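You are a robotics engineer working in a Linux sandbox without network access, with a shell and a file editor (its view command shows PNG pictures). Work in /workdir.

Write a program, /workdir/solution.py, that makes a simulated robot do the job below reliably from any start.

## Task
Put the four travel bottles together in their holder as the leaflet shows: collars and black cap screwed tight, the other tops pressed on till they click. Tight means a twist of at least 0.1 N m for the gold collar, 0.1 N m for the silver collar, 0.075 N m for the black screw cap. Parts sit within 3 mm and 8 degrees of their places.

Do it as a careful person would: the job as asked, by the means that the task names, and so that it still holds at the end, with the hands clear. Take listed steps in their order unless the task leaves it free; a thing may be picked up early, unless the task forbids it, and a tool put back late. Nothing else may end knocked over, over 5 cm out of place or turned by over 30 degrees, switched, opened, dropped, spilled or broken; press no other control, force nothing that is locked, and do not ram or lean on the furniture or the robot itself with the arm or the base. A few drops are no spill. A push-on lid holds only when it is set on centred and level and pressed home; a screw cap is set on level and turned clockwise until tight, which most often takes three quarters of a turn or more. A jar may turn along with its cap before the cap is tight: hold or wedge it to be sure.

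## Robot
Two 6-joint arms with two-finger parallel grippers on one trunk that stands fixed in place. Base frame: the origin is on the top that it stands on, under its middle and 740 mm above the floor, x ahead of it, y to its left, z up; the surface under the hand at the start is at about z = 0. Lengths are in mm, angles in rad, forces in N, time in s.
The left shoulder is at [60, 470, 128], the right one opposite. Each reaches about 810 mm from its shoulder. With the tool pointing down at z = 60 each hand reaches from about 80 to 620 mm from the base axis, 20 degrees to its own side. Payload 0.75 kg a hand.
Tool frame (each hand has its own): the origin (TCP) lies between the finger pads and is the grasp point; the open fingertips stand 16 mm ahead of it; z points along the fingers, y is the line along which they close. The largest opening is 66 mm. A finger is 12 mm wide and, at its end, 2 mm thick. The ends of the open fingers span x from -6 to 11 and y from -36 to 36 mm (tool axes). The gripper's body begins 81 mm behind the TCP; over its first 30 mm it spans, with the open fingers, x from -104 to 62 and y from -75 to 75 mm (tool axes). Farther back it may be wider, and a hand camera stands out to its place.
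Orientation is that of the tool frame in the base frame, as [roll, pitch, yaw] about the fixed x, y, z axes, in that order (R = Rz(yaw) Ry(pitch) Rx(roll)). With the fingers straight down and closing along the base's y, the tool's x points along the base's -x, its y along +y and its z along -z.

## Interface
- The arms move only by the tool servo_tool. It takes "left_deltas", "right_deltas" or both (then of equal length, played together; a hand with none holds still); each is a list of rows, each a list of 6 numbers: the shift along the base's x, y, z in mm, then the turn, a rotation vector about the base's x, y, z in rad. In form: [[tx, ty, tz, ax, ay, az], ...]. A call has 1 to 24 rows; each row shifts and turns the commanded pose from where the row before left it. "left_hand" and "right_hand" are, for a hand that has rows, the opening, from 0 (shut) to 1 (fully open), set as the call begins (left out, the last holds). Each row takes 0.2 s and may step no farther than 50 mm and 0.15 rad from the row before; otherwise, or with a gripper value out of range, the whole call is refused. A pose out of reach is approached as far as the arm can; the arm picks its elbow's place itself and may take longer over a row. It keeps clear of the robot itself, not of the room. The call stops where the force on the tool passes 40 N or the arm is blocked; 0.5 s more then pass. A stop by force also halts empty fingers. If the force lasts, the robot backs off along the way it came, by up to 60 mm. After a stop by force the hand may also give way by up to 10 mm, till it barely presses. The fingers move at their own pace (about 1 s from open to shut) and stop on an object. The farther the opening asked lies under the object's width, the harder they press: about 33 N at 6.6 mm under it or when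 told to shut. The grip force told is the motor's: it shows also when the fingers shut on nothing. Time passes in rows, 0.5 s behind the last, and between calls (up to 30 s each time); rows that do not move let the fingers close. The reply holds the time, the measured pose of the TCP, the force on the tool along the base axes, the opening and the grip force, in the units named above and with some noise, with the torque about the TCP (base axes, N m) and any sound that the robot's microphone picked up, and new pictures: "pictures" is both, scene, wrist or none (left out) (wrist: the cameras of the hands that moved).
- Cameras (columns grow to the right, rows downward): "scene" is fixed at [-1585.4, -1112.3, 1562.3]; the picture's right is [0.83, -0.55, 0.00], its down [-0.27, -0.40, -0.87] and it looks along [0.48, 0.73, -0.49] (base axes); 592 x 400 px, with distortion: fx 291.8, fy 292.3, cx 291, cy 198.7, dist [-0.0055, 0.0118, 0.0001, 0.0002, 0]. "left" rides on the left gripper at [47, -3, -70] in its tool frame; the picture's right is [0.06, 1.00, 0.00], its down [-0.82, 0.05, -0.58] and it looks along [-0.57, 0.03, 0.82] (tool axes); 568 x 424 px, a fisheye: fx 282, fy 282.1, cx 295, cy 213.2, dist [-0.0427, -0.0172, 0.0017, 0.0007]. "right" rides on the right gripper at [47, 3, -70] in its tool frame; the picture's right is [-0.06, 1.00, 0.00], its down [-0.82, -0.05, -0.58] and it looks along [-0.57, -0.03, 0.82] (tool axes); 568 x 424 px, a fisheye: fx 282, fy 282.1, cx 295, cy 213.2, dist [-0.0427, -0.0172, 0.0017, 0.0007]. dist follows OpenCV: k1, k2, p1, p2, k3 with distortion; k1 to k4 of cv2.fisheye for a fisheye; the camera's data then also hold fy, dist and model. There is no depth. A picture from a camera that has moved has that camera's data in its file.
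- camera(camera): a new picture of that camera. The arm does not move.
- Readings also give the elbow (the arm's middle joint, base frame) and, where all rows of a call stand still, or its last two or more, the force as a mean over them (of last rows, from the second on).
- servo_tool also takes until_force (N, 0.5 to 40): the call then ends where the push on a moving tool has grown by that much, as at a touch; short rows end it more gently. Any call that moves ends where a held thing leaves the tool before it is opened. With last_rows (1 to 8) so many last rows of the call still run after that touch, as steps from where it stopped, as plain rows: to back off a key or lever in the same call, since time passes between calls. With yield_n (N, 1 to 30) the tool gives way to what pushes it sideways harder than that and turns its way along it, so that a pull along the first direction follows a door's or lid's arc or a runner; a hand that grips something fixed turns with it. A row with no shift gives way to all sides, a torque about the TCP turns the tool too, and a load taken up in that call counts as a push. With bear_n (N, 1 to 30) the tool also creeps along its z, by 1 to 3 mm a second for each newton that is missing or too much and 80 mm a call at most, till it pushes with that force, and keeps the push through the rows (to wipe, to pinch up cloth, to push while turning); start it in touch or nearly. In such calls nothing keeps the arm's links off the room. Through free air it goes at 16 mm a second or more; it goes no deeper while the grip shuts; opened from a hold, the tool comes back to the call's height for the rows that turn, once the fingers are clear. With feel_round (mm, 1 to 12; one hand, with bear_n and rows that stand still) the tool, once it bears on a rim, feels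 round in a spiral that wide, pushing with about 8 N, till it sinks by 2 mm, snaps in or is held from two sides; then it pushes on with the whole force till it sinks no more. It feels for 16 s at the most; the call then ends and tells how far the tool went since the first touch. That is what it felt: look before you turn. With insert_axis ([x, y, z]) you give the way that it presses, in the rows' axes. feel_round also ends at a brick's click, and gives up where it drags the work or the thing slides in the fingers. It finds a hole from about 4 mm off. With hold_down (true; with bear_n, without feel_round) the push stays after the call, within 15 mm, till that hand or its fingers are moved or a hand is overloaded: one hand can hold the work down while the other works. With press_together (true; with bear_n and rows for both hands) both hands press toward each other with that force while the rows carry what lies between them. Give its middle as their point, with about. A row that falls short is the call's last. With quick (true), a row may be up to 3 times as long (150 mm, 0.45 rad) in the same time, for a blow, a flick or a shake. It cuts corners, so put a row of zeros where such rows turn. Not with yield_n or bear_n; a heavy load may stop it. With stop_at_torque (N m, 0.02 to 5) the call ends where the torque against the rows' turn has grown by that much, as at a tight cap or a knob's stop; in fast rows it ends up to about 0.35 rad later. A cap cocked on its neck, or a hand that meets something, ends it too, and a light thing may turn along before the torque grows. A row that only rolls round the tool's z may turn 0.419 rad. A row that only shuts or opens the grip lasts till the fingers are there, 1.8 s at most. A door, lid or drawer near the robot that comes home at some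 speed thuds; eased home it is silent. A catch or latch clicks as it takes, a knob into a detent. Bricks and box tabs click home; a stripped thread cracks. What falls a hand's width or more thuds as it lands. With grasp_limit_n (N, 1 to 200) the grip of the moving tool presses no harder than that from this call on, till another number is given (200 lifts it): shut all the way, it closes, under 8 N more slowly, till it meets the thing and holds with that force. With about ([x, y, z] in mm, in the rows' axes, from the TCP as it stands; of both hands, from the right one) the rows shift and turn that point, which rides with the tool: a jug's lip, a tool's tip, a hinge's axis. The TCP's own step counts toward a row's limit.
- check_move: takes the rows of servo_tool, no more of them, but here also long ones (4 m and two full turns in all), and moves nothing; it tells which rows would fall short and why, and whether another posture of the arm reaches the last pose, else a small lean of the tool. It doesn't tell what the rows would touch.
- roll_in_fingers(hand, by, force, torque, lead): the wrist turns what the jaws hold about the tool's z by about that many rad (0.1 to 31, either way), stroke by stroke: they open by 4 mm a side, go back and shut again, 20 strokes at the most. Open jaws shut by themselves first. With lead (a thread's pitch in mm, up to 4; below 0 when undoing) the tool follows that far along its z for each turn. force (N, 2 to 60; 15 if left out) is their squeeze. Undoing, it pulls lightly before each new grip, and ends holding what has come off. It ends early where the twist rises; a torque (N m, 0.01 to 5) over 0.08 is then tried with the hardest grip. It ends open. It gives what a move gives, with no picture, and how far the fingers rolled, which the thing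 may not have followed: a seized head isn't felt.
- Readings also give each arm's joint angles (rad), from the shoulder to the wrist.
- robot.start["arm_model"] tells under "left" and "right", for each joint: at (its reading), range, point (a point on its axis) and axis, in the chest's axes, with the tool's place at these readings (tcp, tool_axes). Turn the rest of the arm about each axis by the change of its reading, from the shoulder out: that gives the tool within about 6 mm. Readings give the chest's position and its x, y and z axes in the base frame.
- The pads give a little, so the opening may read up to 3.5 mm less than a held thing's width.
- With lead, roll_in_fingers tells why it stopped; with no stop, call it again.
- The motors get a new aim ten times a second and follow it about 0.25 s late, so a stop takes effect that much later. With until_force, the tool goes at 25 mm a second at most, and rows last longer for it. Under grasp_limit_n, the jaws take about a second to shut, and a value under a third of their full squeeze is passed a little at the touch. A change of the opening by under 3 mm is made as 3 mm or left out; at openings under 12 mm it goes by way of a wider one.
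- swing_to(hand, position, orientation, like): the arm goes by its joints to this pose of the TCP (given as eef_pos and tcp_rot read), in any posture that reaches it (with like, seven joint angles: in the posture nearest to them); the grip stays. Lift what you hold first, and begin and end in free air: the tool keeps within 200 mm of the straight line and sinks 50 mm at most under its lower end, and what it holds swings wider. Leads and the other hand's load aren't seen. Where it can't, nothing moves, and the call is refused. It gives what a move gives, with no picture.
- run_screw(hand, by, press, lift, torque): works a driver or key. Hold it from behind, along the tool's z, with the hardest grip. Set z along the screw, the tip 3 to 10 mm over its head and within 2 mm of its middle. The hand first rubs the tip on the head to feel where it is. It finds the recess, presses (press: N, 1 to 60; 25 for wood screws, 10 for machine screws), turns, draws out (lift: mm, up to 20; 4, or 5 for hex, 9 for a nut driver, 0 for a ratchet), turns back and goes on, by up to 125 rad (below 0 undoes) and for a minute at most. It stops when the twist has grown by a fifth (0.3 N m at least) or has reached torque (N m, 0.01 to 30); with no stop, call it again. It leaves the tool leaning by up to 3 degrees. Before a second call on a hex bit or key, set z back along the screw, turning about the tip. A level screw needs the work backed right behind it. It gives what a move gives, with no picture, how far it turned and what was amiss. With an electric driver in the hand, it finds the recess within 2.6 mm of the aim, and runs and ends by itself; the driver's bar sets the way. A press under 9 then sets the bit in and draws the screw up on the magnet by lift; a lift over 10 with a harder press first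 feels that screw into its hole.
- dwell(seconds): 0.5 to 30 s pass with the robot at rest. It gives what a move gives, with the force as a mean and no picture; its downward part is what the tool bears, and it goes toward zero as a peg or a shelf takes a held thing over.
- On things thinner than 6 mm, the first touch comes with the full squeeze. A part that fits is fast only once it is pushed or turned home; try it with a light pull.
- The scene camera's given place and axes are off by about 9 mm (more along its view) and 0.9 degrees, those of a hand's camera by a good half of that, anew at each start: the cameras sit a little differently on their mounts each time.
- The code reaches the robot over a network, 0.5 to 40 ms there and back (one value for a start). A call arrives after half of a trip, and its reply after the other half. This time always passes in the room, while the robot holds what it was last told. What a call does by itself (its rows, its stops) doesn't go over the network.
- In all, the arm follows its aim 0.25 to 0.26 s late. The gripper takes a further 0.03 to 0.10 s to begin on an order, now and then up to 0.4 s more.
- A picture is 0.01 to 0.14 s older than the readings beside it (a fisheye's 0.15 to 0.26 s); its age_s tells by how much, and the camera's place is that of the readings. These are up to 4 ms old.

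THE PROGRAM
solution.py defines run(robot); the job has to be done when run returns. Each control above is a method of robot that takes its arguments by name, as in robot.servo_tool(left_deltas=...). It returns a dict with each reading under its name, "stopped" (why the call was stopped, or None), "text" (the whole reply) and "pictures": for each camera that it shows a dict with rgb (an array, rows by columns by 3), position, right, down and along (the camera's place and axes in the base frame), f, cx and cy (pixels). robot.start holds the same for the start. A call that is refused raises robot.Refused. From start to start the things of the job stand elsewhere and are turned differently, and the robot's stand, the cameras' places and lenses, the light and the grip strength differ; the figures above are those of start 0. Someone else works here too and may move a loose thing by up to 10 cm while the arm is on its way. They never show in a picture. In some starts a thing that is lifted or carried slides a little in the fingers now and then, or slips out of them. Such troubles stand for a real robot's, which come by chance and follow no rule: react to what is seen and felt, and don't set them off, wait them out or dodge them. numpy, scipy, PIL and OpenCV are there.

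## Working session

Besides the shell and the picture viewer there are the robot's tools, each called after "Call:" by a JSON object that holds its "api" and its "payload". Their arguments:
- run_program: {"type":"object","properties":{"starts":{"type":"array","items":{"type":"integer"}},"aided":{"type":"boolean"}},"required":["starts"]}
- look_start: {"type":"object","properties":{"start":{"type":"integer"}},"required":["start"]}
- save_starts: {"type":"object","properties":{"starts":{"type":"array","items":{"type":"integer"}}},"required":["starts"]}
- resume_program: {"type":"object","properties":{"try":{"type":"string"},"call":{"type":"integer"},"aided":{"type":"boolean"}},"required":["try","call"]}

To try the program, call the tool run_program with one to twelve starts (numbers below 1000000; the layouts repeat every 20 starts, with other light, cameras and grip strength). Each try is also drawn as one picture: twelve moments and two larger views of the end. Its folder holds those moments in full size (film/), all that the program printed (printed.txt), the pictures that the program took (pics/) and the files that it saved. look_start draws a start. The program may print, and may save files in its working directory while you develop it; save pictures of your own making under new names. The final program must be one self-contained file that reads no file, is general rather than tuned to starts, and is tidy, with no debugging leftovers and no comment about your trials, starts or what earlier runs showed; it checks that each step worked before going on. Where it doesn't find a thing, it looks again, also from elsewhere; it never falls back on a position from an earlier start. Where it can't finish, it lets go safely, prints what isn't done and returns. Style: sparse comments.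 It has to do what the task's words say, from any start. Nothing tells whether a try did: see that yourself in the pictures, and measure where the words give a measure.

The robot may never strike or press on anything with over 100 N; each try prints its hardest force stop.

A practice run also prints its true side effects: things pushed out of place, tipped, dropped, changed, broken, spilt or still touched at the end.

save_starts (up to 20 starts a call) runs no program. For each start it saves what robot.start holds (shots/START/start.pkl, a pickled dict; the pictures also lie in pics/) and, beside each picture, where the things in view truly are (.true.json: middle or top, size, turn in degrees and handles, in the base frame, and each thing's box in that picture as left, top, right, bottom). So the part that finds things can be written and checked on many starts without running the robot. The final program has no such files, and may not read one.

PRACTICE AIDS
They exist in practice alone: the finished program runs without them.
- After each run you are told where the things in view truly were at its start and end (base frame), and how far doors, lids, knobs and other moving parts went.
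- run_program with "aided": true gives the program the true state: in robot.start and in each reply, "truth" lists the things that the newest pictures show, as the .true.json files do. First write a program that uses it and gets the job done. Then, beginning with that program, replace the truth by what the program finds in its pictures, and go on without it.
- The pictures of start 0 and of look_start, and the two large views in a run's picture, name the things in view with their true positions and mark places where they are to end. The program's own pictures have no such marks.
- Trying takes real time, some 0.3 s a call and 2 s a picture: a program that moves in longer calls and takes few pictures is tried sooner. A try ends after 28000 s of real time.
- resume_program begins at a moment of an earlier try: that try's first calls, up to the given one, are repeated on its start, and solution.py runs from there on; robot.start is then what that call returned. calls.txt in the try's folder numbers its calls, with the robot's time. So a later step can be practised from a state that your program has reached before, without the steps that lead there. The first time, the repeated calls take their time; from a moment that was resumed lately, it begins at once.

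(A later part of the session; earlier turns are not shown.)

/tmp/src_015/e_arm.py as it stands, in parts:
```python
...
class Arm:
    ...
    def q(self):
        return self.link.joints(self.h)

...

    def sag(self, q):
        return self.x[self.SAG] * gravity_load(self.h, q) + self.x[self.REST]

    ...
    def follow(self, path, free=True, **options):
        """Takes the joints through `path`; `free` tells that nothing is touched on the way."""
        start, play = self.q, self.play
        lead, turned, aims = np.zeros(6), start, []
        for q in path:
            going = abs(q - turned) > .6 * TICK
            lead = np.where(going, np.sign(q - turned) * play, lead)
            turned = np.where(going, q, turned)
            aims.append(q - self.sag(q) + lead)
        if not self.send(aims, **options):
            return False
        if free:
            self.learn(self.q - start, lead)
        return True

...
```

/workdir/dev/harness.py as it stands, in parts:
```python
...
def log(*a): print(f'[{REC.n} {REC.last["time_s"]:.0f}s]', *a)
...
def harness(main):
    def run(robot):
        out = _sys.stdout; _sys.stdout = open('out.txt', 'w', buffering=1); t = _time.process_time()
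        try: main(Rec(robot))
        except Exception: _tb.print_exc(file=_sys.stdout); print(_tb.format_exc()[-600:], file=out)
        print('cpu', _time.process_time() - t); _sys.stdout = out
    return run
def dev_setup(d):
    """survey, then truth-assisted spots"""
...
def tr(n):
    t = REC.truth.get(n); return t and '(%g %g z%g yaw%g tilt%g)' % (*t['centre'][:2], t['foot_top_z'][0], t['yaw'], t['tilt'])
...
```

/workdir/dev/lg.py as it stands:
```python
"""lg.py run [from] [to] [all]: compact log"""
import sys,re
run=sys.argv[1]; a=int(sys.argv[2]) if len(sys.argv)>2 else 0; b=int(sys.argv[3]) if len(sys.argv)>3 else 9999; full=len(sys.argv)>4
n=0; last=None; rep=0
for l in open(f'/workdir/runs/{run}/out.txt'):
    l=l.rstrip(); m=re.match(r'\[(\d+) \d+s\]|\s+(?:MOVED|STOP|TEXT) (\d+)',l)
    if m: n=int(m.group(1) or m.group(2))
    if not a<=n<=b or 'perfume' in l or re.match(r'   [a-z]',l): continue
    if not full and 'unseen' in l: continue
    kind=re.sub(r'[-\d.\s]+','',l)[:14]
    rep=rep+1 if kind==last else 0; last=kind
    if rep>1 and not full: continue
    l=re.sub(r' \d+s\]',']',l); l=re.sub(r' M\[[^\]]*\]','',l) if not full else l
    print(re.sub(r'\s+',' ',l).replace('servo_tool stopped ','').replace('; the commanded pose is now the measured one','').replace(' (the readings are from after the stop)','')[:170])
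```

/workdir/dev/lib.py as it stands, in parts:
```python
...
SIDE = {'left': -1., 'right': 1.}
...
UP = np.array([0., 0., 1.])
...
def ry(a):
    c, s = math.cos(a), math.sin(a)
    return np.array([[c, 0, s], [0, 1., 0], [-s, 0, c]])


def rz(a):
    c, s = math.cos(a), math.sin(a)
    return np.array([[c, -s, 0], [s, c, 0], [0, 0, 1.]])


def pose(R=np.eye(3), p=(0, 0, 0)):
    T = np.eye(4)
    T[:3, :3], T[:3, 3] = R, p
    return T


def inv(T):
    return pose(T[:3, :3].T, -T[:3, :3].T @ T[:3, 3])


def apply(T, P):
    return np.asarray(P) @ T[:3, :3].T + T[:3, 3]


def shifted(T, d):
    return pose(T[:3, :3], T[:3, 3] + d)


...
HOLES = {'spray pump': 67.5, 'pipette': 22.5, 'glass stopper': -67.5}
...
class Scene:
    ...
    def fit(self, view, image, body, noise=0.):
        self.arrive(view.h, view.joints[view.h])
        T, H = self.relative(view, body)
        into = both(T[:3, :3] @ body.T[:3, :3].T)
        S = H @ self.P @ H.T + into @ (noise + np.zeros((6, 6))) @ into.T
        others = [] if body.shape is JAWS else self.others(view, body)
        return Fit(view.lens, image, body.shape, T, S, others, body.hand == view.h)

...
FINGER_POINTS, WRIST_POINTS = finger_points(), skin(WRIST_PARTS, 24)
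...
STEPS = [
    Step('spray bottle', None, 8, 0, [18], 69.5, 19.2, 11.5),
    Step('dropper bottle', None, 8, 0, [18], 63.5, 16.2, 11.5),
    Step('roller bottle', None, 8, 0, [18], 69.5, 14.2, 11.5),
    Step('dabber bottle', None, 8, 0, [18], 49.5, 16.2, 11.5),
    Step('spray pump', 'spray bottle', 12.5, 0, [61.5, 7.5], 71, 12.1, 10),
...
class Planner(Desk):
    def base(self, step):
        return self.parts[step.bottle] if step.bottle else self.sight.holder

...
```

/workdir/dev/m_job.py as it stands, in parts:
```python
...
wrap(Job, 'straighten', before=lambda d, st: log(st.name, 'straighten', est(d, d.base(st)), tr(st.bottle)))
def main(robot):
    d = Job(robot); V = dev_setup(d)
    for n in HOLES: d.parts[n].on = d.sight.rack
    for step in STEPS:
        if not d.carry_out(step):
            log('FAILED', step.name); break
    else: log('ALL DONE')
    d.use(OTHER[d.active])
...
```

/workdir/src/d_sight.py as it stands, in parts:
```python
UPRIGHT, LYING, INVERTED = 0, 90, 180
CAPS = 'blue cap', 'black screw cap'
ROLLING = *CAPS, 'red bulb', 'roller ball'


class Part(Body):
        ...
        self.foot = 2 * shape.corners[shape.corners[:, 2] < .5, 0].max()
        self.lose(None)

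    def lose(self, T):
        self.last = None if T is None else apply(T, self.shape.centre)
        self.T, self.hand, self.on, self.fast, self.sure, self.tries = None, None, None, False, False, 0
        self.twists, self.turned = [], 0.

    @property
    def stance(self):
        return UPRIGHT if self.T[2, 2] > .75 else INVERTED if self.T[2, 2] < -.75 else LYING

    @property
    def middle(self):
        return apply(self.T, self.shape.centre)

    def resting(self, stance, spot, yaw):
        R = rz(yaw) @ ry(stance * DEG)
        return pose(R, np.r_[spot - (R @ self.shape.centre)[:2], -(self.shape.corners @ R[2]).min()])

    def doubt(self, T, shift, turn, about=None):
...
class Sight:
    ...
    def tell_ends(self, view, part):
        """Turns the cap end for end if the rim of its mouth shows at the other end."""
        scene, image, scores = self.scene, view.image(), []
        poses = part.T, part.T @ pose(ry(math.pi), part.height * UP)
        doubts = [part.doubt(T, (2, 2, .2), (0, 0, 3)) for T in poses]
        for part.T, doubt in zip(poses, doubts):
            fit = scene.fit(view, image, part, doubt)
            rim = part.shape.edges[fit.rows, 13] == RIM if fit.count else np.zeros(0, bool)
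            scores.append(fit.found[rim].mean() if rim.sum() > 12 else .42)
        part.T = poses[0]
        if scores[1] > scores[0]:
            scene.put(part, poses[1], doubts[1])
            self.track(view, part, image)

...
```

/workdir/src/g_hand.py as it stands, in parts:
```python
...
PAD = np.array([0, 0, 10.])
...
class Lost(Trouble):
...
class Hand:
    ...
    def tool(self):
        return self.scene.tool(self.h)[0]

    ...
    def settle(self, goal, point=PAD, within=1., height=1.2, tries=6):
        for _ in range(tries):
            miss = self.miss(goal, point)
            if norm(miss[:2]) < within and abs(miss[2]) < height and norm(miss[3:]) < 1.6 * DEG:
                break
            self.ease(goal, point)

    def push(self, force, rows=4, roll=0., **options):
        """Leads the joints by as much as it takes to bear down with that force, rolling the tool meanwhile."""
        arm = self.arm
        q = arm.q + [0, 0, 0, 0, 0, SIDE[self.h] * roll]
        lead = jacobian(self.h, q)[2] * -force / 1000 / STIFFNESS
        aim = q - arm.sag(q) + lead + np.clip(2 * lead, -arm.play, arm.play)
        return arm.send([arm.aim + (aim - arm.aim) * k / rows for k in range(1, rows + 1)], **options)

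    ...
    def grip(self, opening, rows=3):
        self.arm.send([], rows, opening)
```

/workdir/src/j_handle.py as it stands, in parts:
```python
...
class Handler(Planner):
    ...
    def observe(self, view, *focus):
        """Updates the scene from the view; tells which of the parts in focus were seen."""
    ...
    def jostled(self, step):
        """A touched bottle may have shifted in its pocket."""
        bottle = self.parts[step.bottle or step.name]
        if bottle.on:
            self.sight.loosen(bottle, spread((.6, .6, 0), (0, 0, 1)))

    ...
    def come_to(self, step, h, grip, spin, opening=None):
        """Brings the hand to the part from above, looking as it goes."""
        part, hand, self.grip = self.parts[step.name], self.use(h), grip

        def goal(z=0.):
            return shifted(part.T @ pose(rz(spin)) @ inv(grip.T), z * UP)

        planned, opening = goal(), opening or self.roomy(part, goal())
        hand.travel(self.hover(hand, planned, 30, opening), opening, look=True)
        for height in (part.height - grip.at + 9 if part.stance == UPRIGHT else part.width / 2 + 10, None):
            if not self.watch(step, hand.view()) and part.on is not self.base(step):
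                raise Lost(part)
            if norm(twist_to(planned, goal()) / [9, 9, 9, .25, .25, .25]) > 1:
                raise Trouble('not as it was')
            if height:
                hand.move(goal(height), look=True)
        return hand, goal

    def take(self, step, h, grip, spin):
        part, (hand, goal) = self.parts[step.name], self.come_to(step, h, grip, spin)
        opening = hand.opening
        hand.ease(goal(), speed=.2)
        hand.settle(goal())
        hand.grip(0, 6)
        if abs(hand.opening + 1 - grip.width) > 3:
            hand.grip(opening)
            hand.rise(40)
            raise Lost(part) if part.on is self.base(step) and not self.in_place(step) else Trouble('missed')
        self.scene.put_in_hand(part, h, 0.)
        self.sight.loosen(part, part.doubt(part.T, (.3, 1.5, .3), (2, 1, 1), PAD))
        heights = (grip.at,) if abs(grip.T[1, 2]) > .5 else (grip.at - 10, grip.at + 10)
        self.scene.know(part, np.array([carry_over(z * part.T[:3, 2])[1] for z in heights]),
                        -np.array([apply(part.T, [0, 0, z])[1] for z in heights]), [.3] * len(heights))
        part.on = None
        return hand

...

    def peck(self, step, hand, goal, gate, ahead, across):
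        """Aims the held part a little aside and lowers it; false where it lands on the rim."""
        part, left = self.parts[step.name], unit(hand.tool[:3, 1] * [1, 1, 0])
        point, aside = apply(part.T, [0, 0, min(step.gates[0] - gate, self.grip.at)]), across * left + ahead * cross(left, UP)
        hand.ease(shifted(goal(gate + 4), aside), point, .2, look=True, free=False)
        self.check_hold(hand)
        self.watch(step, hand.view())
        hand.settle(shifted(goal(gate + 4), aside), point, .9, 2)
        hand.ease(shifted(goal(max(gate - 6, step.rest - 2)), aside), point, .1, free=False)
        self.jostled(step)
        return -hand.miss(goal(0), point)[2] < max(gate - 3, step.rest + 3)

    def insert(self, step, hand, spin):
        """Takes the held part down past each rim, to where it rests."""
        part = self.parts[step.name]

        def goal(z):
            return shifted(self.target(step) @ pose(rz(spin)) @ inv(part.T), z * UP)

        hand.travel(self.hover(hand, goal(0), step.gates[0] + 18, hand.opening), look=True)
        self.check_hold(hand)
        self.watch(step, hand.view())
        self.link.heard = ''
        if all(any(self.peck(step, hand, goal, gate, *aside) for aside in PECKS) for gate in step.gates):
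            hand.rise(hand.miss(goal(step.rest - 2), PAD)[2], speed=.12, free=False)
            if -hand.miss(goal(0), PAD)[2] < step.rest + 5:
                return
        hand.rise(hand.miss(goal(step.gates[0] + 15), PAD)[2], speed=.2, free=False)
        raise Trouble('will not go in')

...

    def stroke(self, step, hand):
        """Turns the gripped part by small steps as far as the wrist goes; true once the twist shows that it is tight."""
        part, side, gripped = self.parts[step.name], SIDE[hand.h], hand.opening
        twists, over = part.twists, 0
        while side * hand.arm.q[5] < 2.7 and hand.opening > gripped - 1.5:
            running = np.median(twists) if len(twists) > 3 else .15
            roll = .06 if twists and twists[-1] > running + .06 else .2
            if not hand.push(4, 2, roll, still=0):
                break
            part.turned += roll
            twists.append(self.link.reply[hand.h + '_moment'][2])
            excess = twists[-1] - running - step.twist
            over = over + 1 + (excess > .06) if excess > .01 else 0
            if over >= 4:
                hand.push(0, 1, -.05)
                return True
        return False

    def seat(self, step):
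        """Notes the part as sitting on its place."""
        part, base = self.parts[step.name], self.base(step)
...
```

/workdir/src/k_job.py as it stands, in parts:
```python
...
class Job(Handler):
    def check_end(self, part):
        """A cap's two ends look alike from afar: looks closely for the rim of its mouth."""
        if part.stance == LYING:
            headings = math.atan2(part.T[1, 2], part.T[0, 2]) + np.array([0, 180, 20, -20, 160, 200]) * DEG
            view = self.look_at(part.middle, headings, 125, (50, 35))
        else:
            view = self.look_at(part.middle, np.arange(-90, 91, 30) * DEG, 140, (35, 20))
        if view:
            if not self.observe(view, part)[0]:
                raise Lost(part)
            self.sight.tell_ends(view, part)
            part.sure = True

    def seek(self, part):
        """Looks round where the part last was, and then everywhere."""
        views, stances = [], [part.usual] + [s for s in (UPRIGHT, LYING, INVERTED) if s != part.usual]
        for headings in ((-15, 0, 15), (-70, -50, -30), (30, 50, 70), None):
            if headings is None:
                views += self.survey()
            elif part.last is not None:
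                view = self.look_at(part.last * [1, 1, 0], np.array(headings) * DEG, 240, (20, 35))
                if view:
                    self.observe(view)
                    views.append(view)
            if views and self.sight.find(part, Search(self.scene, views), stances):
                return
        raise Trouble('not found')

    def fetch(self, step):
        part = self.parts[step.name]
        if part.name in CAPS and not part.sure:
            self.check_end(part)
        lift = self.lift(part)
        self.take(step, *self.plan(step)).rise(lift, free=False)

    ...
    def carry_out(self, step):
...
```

View /tmp/o.png

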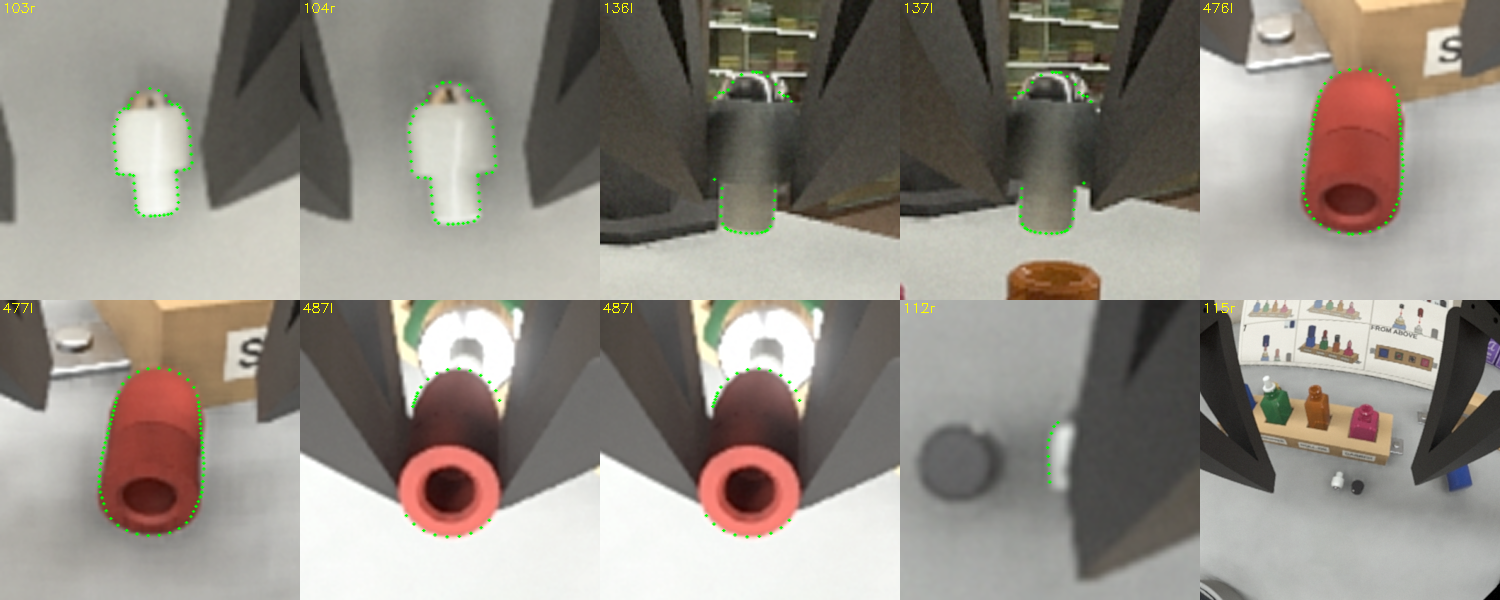

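```bash
cd /workdir && grep peck runs/016_start5/out.txt | head -14 | sed -E 's/ [0-9]+s\]/]/; s/ M\[[^]]*\]//; s/ +/ /g' | cut -c1-130; echo; python dev/lg.py 016_start6 528 630 all | grep -v unseen | sed -E 's/ M\[[^]]*\]//' | cut -c1-135 | head -24; for s in 2 3 4 5 6 7 12 28; do python - <<E
import re,collections
c=collections.Counter(); name=None
for l in open('runs/016_start$s/out.txt'):
    m=re.search(r'\] (\w+ ?\w* ?\w*) take',l)
    if m: name=m.group(1)
    if ' peck ' in l: c[name]+=1
print($s,dict(c))
E
done
```

```text
[140] peck 8 (0, 0) z 6.0 F[-1 0 3] op 12.0 33N (292 -62 z80 yaw91 tilt1) (291 -63 z8 yaw180 tilt1)
[142] peck 8 (0, 0) z 5.9 F[ 4 -6 2] op 12.0 33N (292 -63 z79 yaw91 tilt1) (291 -63 z8 yaw180 tilt1)
[145] peck 8 (1, 0) z 6.4 F[ 1 -1 5] op 12.0 33N (291 -63 z80 yaw91 tilt1) (291 -63 z8 yaw180 tilt1)
[148] peck 8 (-1, 0) z 8.5 F[ 2 -1 5] op 12.0 33N (293 -62 z82 yaw91 tilt2) (290 -64 z8 yaw180 tilt1)
[154] peck 8 (0, 1) z 8.2 F[ 2 -2 4] op 12.0 33N (293 -64 z82 yaw92 tilt2) (290 -63 z8 yaw180 tilt1)
[156] peck 8 (0, -1) z 5.7 F[-2 3 3] op 12.0 33N (291 -62 z80 yaw91 tilt2) (290 -63 z8 yaw180 tilt0)
[159] peck 8 (2, 0) z 6.3 F[ 0 -2 4] op 12.0 33N (291 -64 z80 yaw91 tilt2) (290 -63 z8 yaw180 tilt1)
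[162] peck 8 (-2, 0) z 7.9 F[ 2 -3 6] op 12.0 33N (293 -62 z82 yaw91 tilt2) (290 -63 z8 yaw180 tilt1)
[167] peck 8 (0, 2) z 7.2 F[-1 2 3] op 12.0 33N (293 -64 z82 yaw91 tilt2) (290 -63 z8 yaw180 tilt0)
[169] peck 8 (0, -2) z 7.3 F[1 0 5] op 12.0 33N (290 -60 z82 yaw91 tilt2) (290 -63 z8 yaw180 tilt0)
[173] peck 8 (3, 0) z 5.2 F[ 0 -1 4] op 12.0 32N (290 -64 z79 yaw92 tilt2) (290 -63 z8 yaw180 tilt1)
[175] peck 8 (-3, 0) z 7.5 F[-5 6 5] op 12.0 33N (294 -60 z82 yaw91 tilt2) (290 -63 z8 yaw180 tilt0)
[195] peck 8 (0, 0) z 7.6 F[ 2 -3 6] op 12.0 32N (292 -64 z82 yaw91 tilt1) (290 -63 z8 yaw180 tilt1)
[199] peck 8 (0, 0) z 8.2 F[ 0 -1 6] op 12.0 34N (293 -63 z82 yaw91 tilt1) (290 -63 z8 yaw180 tilt0)

 TEXT 528 heard: snap
[528] press True F[-3 -1 16] op 6.3 1N
[530] left FAST [-0.1 -0.2 0.3] (241 -55 z81 yaw54 tilt0) (240 -55 z8 yaw180 tilt0)
[530] end? [ 0.76 -0.65]
[531] end: [ 0.76 -0.65]
[531] blue cap take right -60 [167 -216 z17 tilt90] (167 -215 z0 yaw140 tilt90)
[555] peck 12 (0, 0) z 10.6 F[ 0 -1 5] op 32.9 33N (241 10 z85 yaw-15 tilt2) (240 10 z8 yaw-91 tilt0)
[560] peck 12 (0, 0) z 11.3 F[ 0 -1 4] op 32.9 33N (240 11 z86 yaw-15 tilt2) (240 10 z8 yaw-91 tilt0)
[564] peck 12 (1, 0) z 11.2 F[3 3 6] op 32.9 34N (241 10 z85 yaw-15 tilt2) (240 10 z8 yaw-91 tilt0)
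[572] peck 12 (-1, 0) z 10.9 F[1 0 4] op 32.9 33N (240 11 z85 yaw-16 tilt2) (240 10 z8 yaw-91 tilt0)
[575] peck 12 (0, 1) z 12.9 F[2 2 5] op 32.9 33N (241 12 z87 yaw-17 tilt2) (240 10 z8 yaw-91 tilt0)
[577] peck 12 (0, -1) z 9.7 F[1 0 3] op 32.9 33N (240 10 z84 yaw-16 tilt2) (240 10 z8 yaw-91 tilt0)
[580] peck 12 (2, 0) z 10.0 F[6 5 3] op 32.9 33N (241 10 z85 yaw-15 tilt2) (240 10 z8 yaw-91 tilt1)
[584] peck 12 (-2, 0) z 12.2 F[5 6 7] op 32.9 33N (239 11 z87 yaw-15 tilt3) (240 10 z8 yaw-90 tilt0)
[587] peck 12 (0, 2) z 12.5 F[ 0 -1 6] op 32.9 33N (241 13 z87 yaw-16 tilt2) (240 10 z8 yaw-90 tilt0)
[590] peck 12 (0, -2) z 9.7 F[0 1 4] op 32.9 33N (240 9 z84 yaw-15 tilt2) (240 10 z8 yaw-90 tilt0)
[593] peck 12 (3, 0) z 12.1 F[0 0 6] op 32.9 33N (244 10 z87 yaw-14 tilt2) (240 10 z8 yaw-90 tilt0)
[596] peck 12 (-3, 0) z 12.0 F[5 4 6] op 32.9 33N (238 12 z87 yaw-16 tilt2) (240 10 z8 yaw-90 tilt0)
[597] TROUBLE Trouble('will not go in') F[ 0 1 -5] op 32.9 32N
[605] set down [342 4 z17 tilt90] (341 6 z-2 yaw-179 tilt90)
[605] end? [ 0.02 -1. ]
[606] end: [ 0.02 -1. ]
[606] blue cap take right -60 [342 4 z17 tilt90] (341 6 z-2 yaw-179 tilt90)
[627] press False F[1 1 4] op 31.8 33N
2 {'dabber bottle': 1, 'blue cap': 1}
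3 {'roller ball': 1, 'gold collar': 2, 'red bulb': 3}
4 {'dabber bottle': 1, 'roller ball': 1, 'silver collar': 2}
5 {'roller ball': 17, 'blue cap': 1}
6 {'roller ball': 10, 'blue cap': 12}
7 {'spray pump': 1, 'red bulb': 45}
12 {'roller ball': 2, 'silver collar': 3, 'red bulb': 2, 'blue cap': 2}
28 {'dabber bottle': 1, 'silver collar': 3, 'red bulb': 5, 'blue cap': 5}
```

```bash
cd /workdir && for s in 2 3 4 5 6 7 12 28; do echo == $s; python - <<E
import re
name=None; seen=set()
for l in open('runs/016_start$s/out.txt'):
    m=re.search(r'(\[\d+) \d+s\] (\w+ ?\w* ?\w*) take',l)
    if m: name=m.group(1)+m.group(2)
    if 'in hand off' in l and name not in seen: seen.add(name); print(name, re.sub(r'\s+',' ',l)[:120])
E
done; python dev/lg.py 016_start2 500 520 | cut -c1-140
```

```text
== 2
== 3
[177gold collar [194 376s] in hand off [-1. -0.1 -0. ] 2deg [287 161 z89 tilt1] (291 160 z88 yaw-121 tilt5) 
== 4
[446spray head [459 728s] in hand off [1.3 0. 2.5] 0deg [288 161 z123 tilt0] (289 157 z122 yaw136 tilt2) 
[501blue cap [511 826s] in hand off [2.5 0. 0.9] 0deg [289 163 z129 tilt0] (289 159 z128 yaw31 tilt1) 
== 5
== 6
[177glass stopper [184 339s] in hand off [-1.4 -0.1 2.8] 0deg [240 -171 z81 tilt0] (239 -170 z81 yaw-46 tilt0) 
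[285silver collar [292 489s] in hand off [-1.9 -0.1 -1.8] 1deg [240 -57 z114 tilt1] (240 -55 z115 yaw93 tilt1) 
[372black screw cap [386 625s] in hand off [ 3.8 -0. 2.1] 1deg [239 -114 z113 tilt1] (238 -113 z113 yaw-30 tilt1) 
[501red bulb [515 812s] in hand off [ 1.3 -0. 2.6] 1deg [241 -57 z107 tilt0] (241 -56 z108 yaw56 tilt2) 
== 7
[77spray pump [83 171s] in hand off [-3.2 -0. 4.4] 3deg [294 63 z98 tilt3] (290 60 z101 yaw-61 tilt0) 
[475red bulb [487 804s] in hand off [ 1.1 -0. -0.5] 0deg [293 -3 z113 tilt0] (290 -4 z108 yaw46 tilt178) 
[535red bulb [544 890s] in hand off [ 0.4 -0. 0.4] 1deg [285 -8 z111 tilt1] (284 -8 z106 yaw45 tilt178) 
[591red bulb [599 974s] in hand off [ 0.6 -0. 0.4] 1deg [289 -6 z110 tilt1] (287 -6 z106 yaw42 tilt179) 
[648red bulb [655 1059s] in hand off [ 0.4 0. -0.1] 0deg [288 -3 z111 tilt3] (286 -4 z105 yaw35 tilt176) 
== 12
[106roller ball [121 248s] in hand off [1.2 0. 2.8] 0deg [239 -111 z92 tilt1] (241 -112 z94 yaw44 tilt1) 
[143glass stopper [149 296s] in hand off [-2.4 -0.2 -1.2] 1deg [239 -167 z80 tilt1] (239 -169 z80 yaw-46 tilt2) 
[250silver collar [262 446s] in hand off [-0.5 0.1 -2.9] 1deg [240 -53 z110 tilt1] (242 -55 z109 yaw172 tilt0) 
== 28
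 TEXT 500 heard: snap
[500] press True F[ 2 -6 22] op 7.0 1N
[502] left FAST [-0.1 -0.1 0.3] (241 45 z81 yaw31 tilt0) (240 45 z8 yaw0 tilt0)
[502] end? [-0.54 0.84]
[504] end: [-0.54 0.84]
[504] blue cap take right 60 [168 -307 z17 tilt90] (176 -305 z0 yaw-57 tilt90)
[509] TROUBLE Trouble('no clear way') F[ 0 0 -6] op 32.8 33N
[517] set down [362 4 z17 tilt90] (369 6 z-2 yaw0 tilt90)
[517] end? [ 0. -1.]
[519] end: [ 0. -1.]
[519] blue cap take right -60 [362 4 z17 tilt90] (369 6 z-2 yaw0 tilt90)
```

```bash
cd /workdir && cat > dev/ed.py <<'E'
def sub(f,a,b,n=1):
    s=open(f).read(); assert s.count(a)>=1,(f,a); open(f,'w').write(s.replace(a,b) if n==0 else s.replace(a,b,n))
def cut(f,a,b,new):
    s=open(f).read(); i=s.index(a); j=s.index(b,i) if b else len(s); open(f,'w').write(s[:i]+new+s[j:])
E
python - <<'E'
import sys; sys.path.insert(0,'dev')
from ed import *
f='src/e_arm.py'
sub(f,'''    def sag(self, q):''','''    @property
    def bearing(self):
        return self.link.reply[self.h + '_ft_force'][2] > 11.5

    def sag(self, q):''')
sub(f,"        if free:\n","        if free and not self.bearing:\n")
f='src/g_hand.py'
sub(f,'''        for _ in range(tries):
            miss = self.miss(goal, point)
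''','''        for _ in range(tries):
            if self.arm.bearing:
                goal = shifted(goal, max(0, 1.5 - self.miss(goal, point)[2]) * UP)
            miss = self.miss(goal, point)
''')
f='src/j_handle.py'
sub(f,'''            return shifted(part.T @ pose(rz(spin)) @ inv(grip.T), z * UP)

        planned,''','''            tool = part.T @ pose(rz(spin)) @ inv(grip.T)
            lowest = min(apply(tool, FINGER_POINTS * [1, side, 1] + [0, side * grip.width, 0])[:, 2].min() for side in (1, -1))
            return shifted(tool, (z + max(0, .5 - lowest)) * UP)

        planned,''')
sub(f,"and part.on is not self.base(step):\n                raise Lost(part)","and not height and part.on is not self.base(step):\n                raise Lost(part)")
sub(f,'''        hand.grip(0, 6)
        if abs(hand.opening + 1 - grip.width) > 3:''','''        if hand.miss(goal(), PAD)[2] > -4.5:
            hand.grip(0, 6)
        if abs(hand.opening + 1 - grip.width) > 3:''')
sub(f,'''        self.jostled(step)
        return -hand.miss(goal(0), point)[2] < max(gate - 3, step.rest + 3)
''','''        self.jostled(step)
        return self.sunk(hand, goal(max(gate - 3, step.rest + 3)), point)
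''')
sub(f,'''    def peck(''','''    def sunk(self, hand, goal, point=PAD):
        """Whether the held part gets below the goal, if need be with a light push."""
        if hand.miss(goal, point)[2] < 0:
            hand.push(5, 3)
        return hand.miss(goal, point)[2] >= 0

    def peck(''')
sub(f,'''            if -hand.miss(goal(0), PAD)[2] < step.rest + 5:
''','''            if self.sunk(hand, goal(step.rest + 2)) or self.sunk(hand, goal(step.rest + 5)):
''')
f='src/d_sight.py'
sub(f,"Turns the cap end for end if the rim of its mouth shows at the other end.","Turns the part end for end if its outline, or the rim of its mouth, fits better so.")
sub(f,"scores.append(fit.found[rim].mean() if rim.sum() > 12 else .42)","scores.append(fit.quality + (fit.found[rim].mean() if rim.sum() > 12 else .42))")
sub(f,'''        poses = part.T, part.T @ pose(ry(math.pi), part.height * UP)
''','''        poses = part.T, part.T @ pose(ry(math.pi), part.height * UP)
        if part.stance == LYING:
            poses = part.T, pose(p=part.middle) @ pose(rz(math.pi)) @ pose(p=-part.middle) @ part.T
''')
sub(f,'''CAPS = 'blue cap', 'black screw cap'
ROLLING = *CAPS, 'red bulb', 'roller ball'
''','''ROLLING = 'blue cap', 'black screw cap', 'red bulb', 'roller ball'
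''')
f='src/k_job.py'
sub(f,"A cap's two ends look alike from afar: looks closely for the rim of its mouth.","From afar a part's two ends can look alike: looks closely which is which.")
sub(f,'''            if not self.observe(view, part)[0]:
                raise Lost(part)
            self.sight.tell_ends(view, part)
            part.sure = True
''','''            self.observe(view)
            self.sight.tell_ends(view, part)
            if not self.observe(view, part)[0]:
                raise Lost(part)
            part.sure = True
''')
sub(f,"if part.name in CAPS and not part.sure:","if part.name in ROLLING and not part.sure:")
E
cat > dev/m_exp3.py <<'E'
exec(open('/dev/null').read())
E
python - <<'E'
s=open('/workdir/dev/m_job.py').read(); i=s.index('def main(')
open('/workdir/dev/m_exp3.py','w').write(s[:i]+'''
def stroke(self, step, hand):
    part, side = self.parts[step.name], SIDE[hand.h]
    while side * hand.arm.q[5] < 2.7:
        late = part.turned > 9.0
        roll = .06 if late else .2
        if not hand.push(4, 2, roll, still=0, pictures='wrist' if late else 'none'): break
        part.turned += roll; part.twists.append(self.link.reply[hand.h + '_moment'][2])
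        if late: log('%.2f q6 %.0f' % (part.turned, np.degrees(side*hand.arm.q[5])), 'Mz', part.twists[-1], hand.opening, 'z %.1f' % hand.tool[2,3], tr(step.name), tr(step.bottle))
        if part.turned > 10.9: hand.push(0, 1, -.05); return True
    return False
Job.stroke = stroke
def main(robot):
    d = Job(robot); V = dev_setup(d)
    for n in HOLES: d.parts[n].on = d.sight.rack
    for step in STEPS:
        if step.name in ('roller bottle', 'roller ball', 'black screw cap'):
            if not d.carry_out(step): log('FAILED', step.name); break
run = harness(main)
''')
E
python build.py dev/m_exp3.py
```

```text
(no output)
```

Call:
{"api": "run_program", "payload": {"starts": [7,6], "aided": true}}

```text
start 7: the program ran to its end; ended at 405 s after 226 calls; force stops 1, the hardest at 40 N; side effects: none; picture: runs/017_start7/film.png
truly, at the start (base frame, mm): spray bottle middle [295.0, 356.0, 37.0], turned 131.0 degrees; dropper bottle middle [353.0, 4.0, 34.0], turned -24.0 degrees; roller bottle middle [179.0, 307.0, 37.0], turned -55.0 degrees; dabber bottle middle [239.0, -101.0, 27.0], turned 12.0 degrees; spray pump middle [350.0, -253.0, 51.0], turned -90.0 degrees; pipette middle [350.0, -298.0, 49.0], turned -90.0 degrees; gold collar middle [225.0, -354.0, 7.0], turned 102.0 degrees; spray head middle [392.0, -303.0, 7.0], turned -63.0 degrees; blue cap middle [387.0, -195.0, 17.0], turned 100.0 degrees; silver collar middle [178.0, -95.0, 7.0], turned 170.0 degrees; red bulb middle [239.0, 102.0, 9.0], turned 158.0 degrees; roller ball middle [406.0, -94.0, 7.0], turned -123.0 degrees; black screw cap middle [239.0, -43.0, 11.0], turned 84.0 degrees; glass stopper middle [350.0, -388.0, 64.0], turned -90.0 degrees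; bottle leaflet middle [575.0, 5.0, 133.0], turned -83.0 degrees
truly, at the end (base frame, mm): dropper bottle middle [353.0, 4.0, 34.0], turned -24.0 degrees; roller bottle middle [290.0, -63.0, 45.0], turned -89.0 degrees; dabber bottle middle [239.0, -101.0, 27.0], turned 12.0 degrees; spray pump middle [350.0, -253.0, 51.0], turned -90.0 degrees; pipette middle [350.0, -298.0, 49.0], turned -90.0 degrees; gold collar middle [225.0, -354.0, 7.0], turned 102.0 degrees; spray head middle [392.0, -303.0, 7.0], turned -63.0 degrees; blue cap middle [396.0, -170.0, 17.0], turned 89.0 degrees; silver collar middle [178.0, -95.0, 7.0], turned 170.0 degrees; red bulb middle [239.0, 102.0, 9.0], turned 158.0 degrees; black screw cap middle [290.0, -63.0, 87.0], turned -125.0 degrees; glass stopper middle [350.0, -388.0, 64.0], turned -90.0 degrees; bottle leaflet middle [575.0, 5.0, 133.0], turned -83.0 degrees

start 6: the program ran to its end; ended at 305 s after 186 calls; force stops 0; side effects: none; picture: runs/017_start6/film.png
truly, at the start (base frame, mm): spray bottle middle [265.0, 157.0, 37.0], turned -113.0 degrees; dropper bottle middle [86.0, 183.0, 34.0], turned 123.0 degrees; roller bottle middle [304.0, -22.0, 37.0], turned 84.0 degrees; dabber bottle middle [301.0, 44.0, 27.0], turned -1.0 degrees; spray pump middle [300.0, -303.0, 51.0], turned -90.0 degrees; pipette middle [300.0, -348.0, 49.0], turned -90.0 degrees; gold collar middle [344.0, -226.0, 7.0], turned -143.0 degrees; spray head middle [292.0, -94.0, 7.0], turned -52.0 degrees; blue cap middle [167.0, -215.0, 17.0], turned 140.0 degrees; silver collar middle [311.0, 229.0, 7.0], turned 138.0 degrees; red bulb middle [355.0, -67.0, 9.0], turned -129.0 degrees; roller ball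 middle [174.0, -274.0, 7.0], turned 47.0 degrees; black screw cap middle [157.0, -10.0, 11.0], turned -95.0 degrees; glass stopper middle [300.0, -438.0, 64.0], turned -90.0 degrees; bottle leaflet middle [518.0, 14.0, 133.0], turned -86.0 degrees
truly, at the end (base frame, mm): spray bottle middle [265.0, 157.0, 37.0], turned -113.0 degrees; dropper bottle middle [86.0, 183.0, 34.0], turned 123.0 degrees; roller bottle middle [240.0, -113.0, 45.0], turned 89.0 degrees; dabber bottle middle [301.0, 44.0, 27.0], turned -1.0 degrees; gold collar middle [344.0, -226.0, 7.0], turned -143.0 degrees; spray head middle [292.0, -94.0, 7.0], turned -52.0 degrees; blue cap middle [167.0, -215.0, 17.0], turned 140.0 degrees; silver collar middle [311.0, 229.0, 7.0], turned 138.0 degrees; red bulb middle [355.0, -67.0, 9.0], turned -129.0 degrees; black screw cap middle [240.0, -113.0, 87.0], turned -50.0 degrees; bottle leaflet middle [518.0, 14.0, 133.0], turned -86.0 degrees
```

```bash
cd /workdir && for s in 7 6; do echo == $s; grep -E " q6 " runs/017_start$s/out.txt | sed -E 's/^\[[0-9]+ [0-9]+s\] //; s/ tilt/ t/g; s/\([0-9]+ -?[0-9]+ /(/g' | awk 'NR%1==0' | cut -c1-90 | head -30; done; python dev/lg.py 017_start7 0 150 | cut -c1-130
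```

```text
== 7
9.26 q6 18 Mz 0.15 20.3 z 101.1 (z72 yaw-93 t0) (z8 yaw-92 t0)
9.32 q6 21 Mz 0.17 20.3 z 101.1 (z72 yaw-95 t0) (z8 yaw-92 t0)
9.38 q6 24 Mz 0.21 20.3 z 101.1 (z72 yaw-98 t0) (z8 yaw-92 t0)
9.44 q6 27 Mz 0.21 20.3 z 101.1 (z72 yaw-101 t0) (z8 yaw-92 t0)
9.50 q6 30 Mz 0.2 20.3 z 101.1 (z72 yaw-104 t0) (z8 yaw-92 t0)
9.56 q6 32 Mz 0.18 20.3 z 101.1 (z72 yaw-107 t0) (z8 yaw-93 t0)
9.62 q6 35 Mz 0.25 20.3 z 100.2 (z72 yaw-109 t0) (z8 yaw-93 t0)
9.68 q6 38 Mz 0.23 20.3 z 100.2 (z72 yaw-112 t0) (z8 yaw-93 t0)
9.74 q6 41 Mz 0.25 20.3 z 100.2 (z72 yaw-115 t0) (z8 yaw-93 t0)
9.80 q6 43 Mz 0.28 20.3 z 100.2 (z72 yaw-118 t0) (z8 yaw-93 t0)
9.86 q6 46 Mz 0.27 20.3 z 100.2 (z72 yaw-120 t0) (z8 yaw-93 t0)
9.92 q6 49 Mz 0.28 20.3 z 100.2 (z72 yaw-123 t0) (z8 yaw-93 t0)
9.98 q6 52 Mz 0.33 20.3 z 100.2 (z72 yaw-125 t0) (z8 yaw-93 t0)
10.04 q6 54 Mz 0.29 20.3 z 100.2 (z72 yaw-128 t0) (z8 yaw-94 t0)
10.10 q6 57 Mz 0.37 20.3 z 100.2 (z72 yaw-130 t0) (z8 yaw-94 t0)
10.16 q6 60 Mz 0.48 20.4 z 100.2 (z72 yaw-130 t0) (z8 yaw-94 t0)
10.22 q6 62 Mz 0.5 20.5 z 100.2 (z72 yaw-130 t0) (z8 yaw-94 t0)
10.28 q6 65 Mz 0.45 20.6 z 100.2 (z72 yaw-130 t0) (z8 yaw-94 t0)
10.34 q6 67 Mz 0.44 20.7 z 100.2 (z72 yaw-130 t0) (z8 yaw-94 t0)
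10.40 q6 69 Mz 0.43 20.7 z 100.2 (z72 yaw-130 t0) (z8 yaw-94 t0)
10.46 q6 72 Mz 0.24 20.5 z 100.2 (z72 yaw-130 t0) (z8 yaw-94 t0)
10.52 q6 75 Mz 0.31 20.3 z 100.2 (z72 yaw-130 t0) (z8 yaw-94 t0)
10.58 q6 78 Mz 0.3 20.1 z 100.2 (z72 yaw-130 t0) (z8 yaw-94 t0)
10.64 q6 81 Mz 0.36 20.0 z 100.2 (z72 yaw-130 t0) (z8 yaw-94 t0)
10.70 q6 83 Mz 0.37 20.0 z 100.2 (z72 yaw-130 t0) (z8 yaw-94 t0)
10.76 q6 86 Mz 0.36 19.8 z 100.2 (z72 yaw-130 t0) (z8 yaw-94 t0)
10.82 q6 88 Mz 0.34 19.4 z 99.6 (z72 yaw-130 t0) (z8 yaw-94 t0)
10.88 q6 91 Mz 0.19 18.9 z 99.6 (z72 yaw-130 t0) (z8 yaw-94 t0)
10.94 q6 94 Mz 0.13 18.2 z 99.7 (z72 yaw-129 t0) (z8 yaw-92 t0)
== 6
9.26 q6 16 Mz 0.15 20.7 z 100.6 (z72 yaw-12 t1) (z8 yaw87 t1)
9.32 q6 19 Mz 0.11 20.7 z 100.6 (z72 yaw-14 t1) (z8 yaw87 t1)
9.38 q6 22 Mz 0.12 20.7 z 100.6 (z72 yaw-17 t1) (z8 yaw87 t1)
9.44 q6 25 Mz 0.1 20.7 z 100.6 (z72 yaw-20 t1) (z8 yaw87 t1)
9.50 q6 28 Mz 0.09 20.7 z 100.6 (z72 yaw-23 t1) (z8 yaw87 t1)
9.56 q6 31 Mz 0.13 20.7 z 100.6 (z72 yaw-26 t1) (z8 yaw87 t1)
9.62 q6 34 Mz 0.18 20.7 z 100.6 (z72 yaw-29 t1) (z8 yaw87 t1)
9.68 q6 37 Mz 0.19 20.7 z 100.6 (z72 yaw-32 t2) (z8 yaw87 t2)
9.74 q6 40 Mz 0.19 20.7 z 100.6 (z72 yaw-35 t2) (z8 yaw87 t2)
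9.80 q6 43 Mz 0.24 20.7 z 100.6 (z72 yaw-38 t2) (z8 yaw87 t2)
9.86 q6 46 Mz 0.24 20.7 z 100.6 (z72 yaw-41 t2) (z8 yaw87 t2)
9.92 q6 49 Mz 0.22 20.7 z 100.1 (z72 yaw-43 t2) (z8 yaw87 t2)
9.98 q6 52 Mz 0.23 20.7 z 100.1 (z72 yaw-46 t1) (z8 yaw87 t1)
10.04 q6 55 Mz 0.26 20.7 z 100.1 (z72 yaw-48 t1) (z8 yaw87 t1)
10.10 q6 57 Mz 0.3 20.7 z 100.1 (z72 yaw-51 t1) (z8 yaw87 t1)
10.16 q6 60 Mz 0.31 20.7 z 100.1 (z72 yaw-52 t1) (z8 yaw87 t1)
10.22 q6 62 Mz 0.28 20.7 z 100.1 (z72 yaw-52 t1) (z8 yaw87 t1)
10.28 q6 65 Mz 0.23 20.7 z 100.1 (z72 yaw-52 t1) (z8 yaw87 t1)
10.34 q6 67 Mz 0.32 20.7 z 100.1 (z72 yaw-52 t1) (z8 yaw87 t1)
10.40 q6 70 Mz 0.17 20.4 z 100.1 (z72 yaw-52 t1) (z8 yaw87 t1)
10.46 q6 73 Mz 0.25 20.4 z 100.2 (z72 yaw-52 t1) (z8 yaw87 t1)
10.52 q6 75 Mz 0.36 20.4 z 100.2 (z72 yaw-52 t1) (z8 yaw87 t1)
10.58 q6 77 Mz 0.47 20.4 z 99.4 (z72 yaw-53 t1) (z8 yaw87 t1)
10.64 q6 79 Mz 0.48 20.4 z 98.9 (z72 yaw-53 t1) (z8 yaw87 t1)
10.70 q6 81 Mz 0.44 20.4 z 98.9 (z72 yaw-53 t1) (z8 yaw87 t1)
10.76 q6 84 Mz 0.43 20.4 z 98.9 (z72 yaw-53 t1) (z8 yaw87 t1)
10.82 q6 86 Mz 0.45 20.7 z 98.9 (z72 yaw-53 t1) (z8 yaw87 t0)
10.88 q6 88 Mz 0.38 20.7 z 98.9 (z72 yaw-53 t0) (z8 yaw87 t0)
10.94 q6 91 Mz 0.27 20.4 z 98.9 (z72 yaw-53 t0) (z8 yaw87 t0)
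[18] cal True True
[18] roller bottle take left 15 [181 309 z-0 tilt0] (179 307 z0 yaw-55 tilt0)
[30] left [ 0. -0.6 0. ] (290 -64 z8 yaw-91 tilt0) None
[30] end? [-0.53 -0.85]
[32] end: [0.52 0.85]
[32] roller ball take right 90 [409 -92 z7 tilt90] (406 -94 z0 yaw-123 tilt90)
[44] set down [199 -250 z7 tilt90] (196 -250 z-3 yaw44 tilt90)
[44] roller ball take right 52 [199 -250 z7 tilt90] (196 -250 z-3 yaw44 tilt90)
[52] in hand off [-0.3 0.1 0.5] 0deg [295 -65 z100 tilt0] (292 -66 z100 yaw32 tilt180)
[53] in hand off [-0.1 0.1 0.4] 0deg [293 -64 z85 tilt1] (290 -64 z84 yaw31 tilt179)
[55] peck 8 (0, 0) z 5.1 F[-5 -3 13] op 12.0 28N (290 -63 z79 yaw31 tilt179) (290 -63 z8 yaw-89 tilt0)
[56] in hand off [-0.1 0.1 0.3] 1deg [292 -64 z83 tilt1] (289 -64 z82 yaw31 tilt179)
[59] peck 8 (0, 0) z 5.3 F[ 2 4 13] op 12.0 28N (290 -64 z79 yaw32 tilt180) (290 -64 z8 yaw-88 tilt1)
[60] in hand off [-0.1 0.2 0.1] 1deg [291 -63 z83 tilt0] (289 -63 z84 yaw32 tilt179)
[64] press False F[8 6 8] op 12.0 28N
[67] left [-0.1 0. 2.3] (290 -63 z79 yaw32 tilt179) (290 -63 z8 yaw-88 tilt0)
[67] roller ball click [292 -62 z76 tilt0] (290 -63 z79 yaw32 tilt179)
 MOVED 72 blue cap [387.0, -195.0, 17.0] [394.0, -204.0, 17.0] 100.0 -85.0 90
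 STOP 72 in row 4 (right hand): the force on the tool passed its limit at 40 N
[72] press False F[-2 -4 -4] op 6.1 0N
 MOVED 73 blue cap [394.0, -204.0, 17.0] [395.0, -178.0, 17.0] -85.0 89.0 90
 MOVED 74 blue cap [395.0, -178.0, 17.0] [396.0, -170.0, 17.0] 89.0 89.0 90
[75] TROUBLE Lost('not where it was') F[ 5 10 1] op 65.7 0N
[77] found roller ball 0.77 [397 -83 z7 tilt90] (393 -84 z-2 yaw32 tilt90)
[77] end? [ 0.51 -0.86]
[78] end: [ 0.54 -0.84]
[78] roller ball take right 52 [396 -83 z7 tilt90] (393 -84 z-2 yaw32 tilt90)
[89] press False F[4 4 7] op 12.2 28N
[92] left [-0.1 -0. 0. ] (290 -63 z75 yaw-165 tilt0) (290 -63 z8 yaw-90 tilt0)
[92] roller ball click [292 -62 z74 tilt0] (290 -63 z75 yaw-165 tilt0)
 TEXT 98 heard: snap
[98] press True F[ 1 0 19] op 6.9 1N
[100] left FAST [-0. 0. 0.] (290 -63 z74 yaw-166 tilt0) (290 -63 z8 yaw-90 tilt0)
[100] end? [0.1 0.99]
[100] end: [0.1 0.99]
[100] black screw cap take right ('ends', -1) [241 -43 z11 tilt90] (239 -43 z0 yaw84 tilt90)
[112] set down [179 4 z11 tilt90] (176 3 z-1 yaw-45 tilt90)
[112] end? [0.71 0.71]
[114] end: [0.71 0.71]
[114] black screw cap take left -60 [179 4 z11 tilt90] (176 3 z-1 yaw-45 tilt90)
[133] left [0. 0. 4.5] (290 -63 z76 yaw54 tilt0) (290 -63 z8 yaw-90 tilt0)
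[133] black screw cap take right 0 [293 -63 z76 tilt0] (290 -63 z76 yaw54 tilt0)
```

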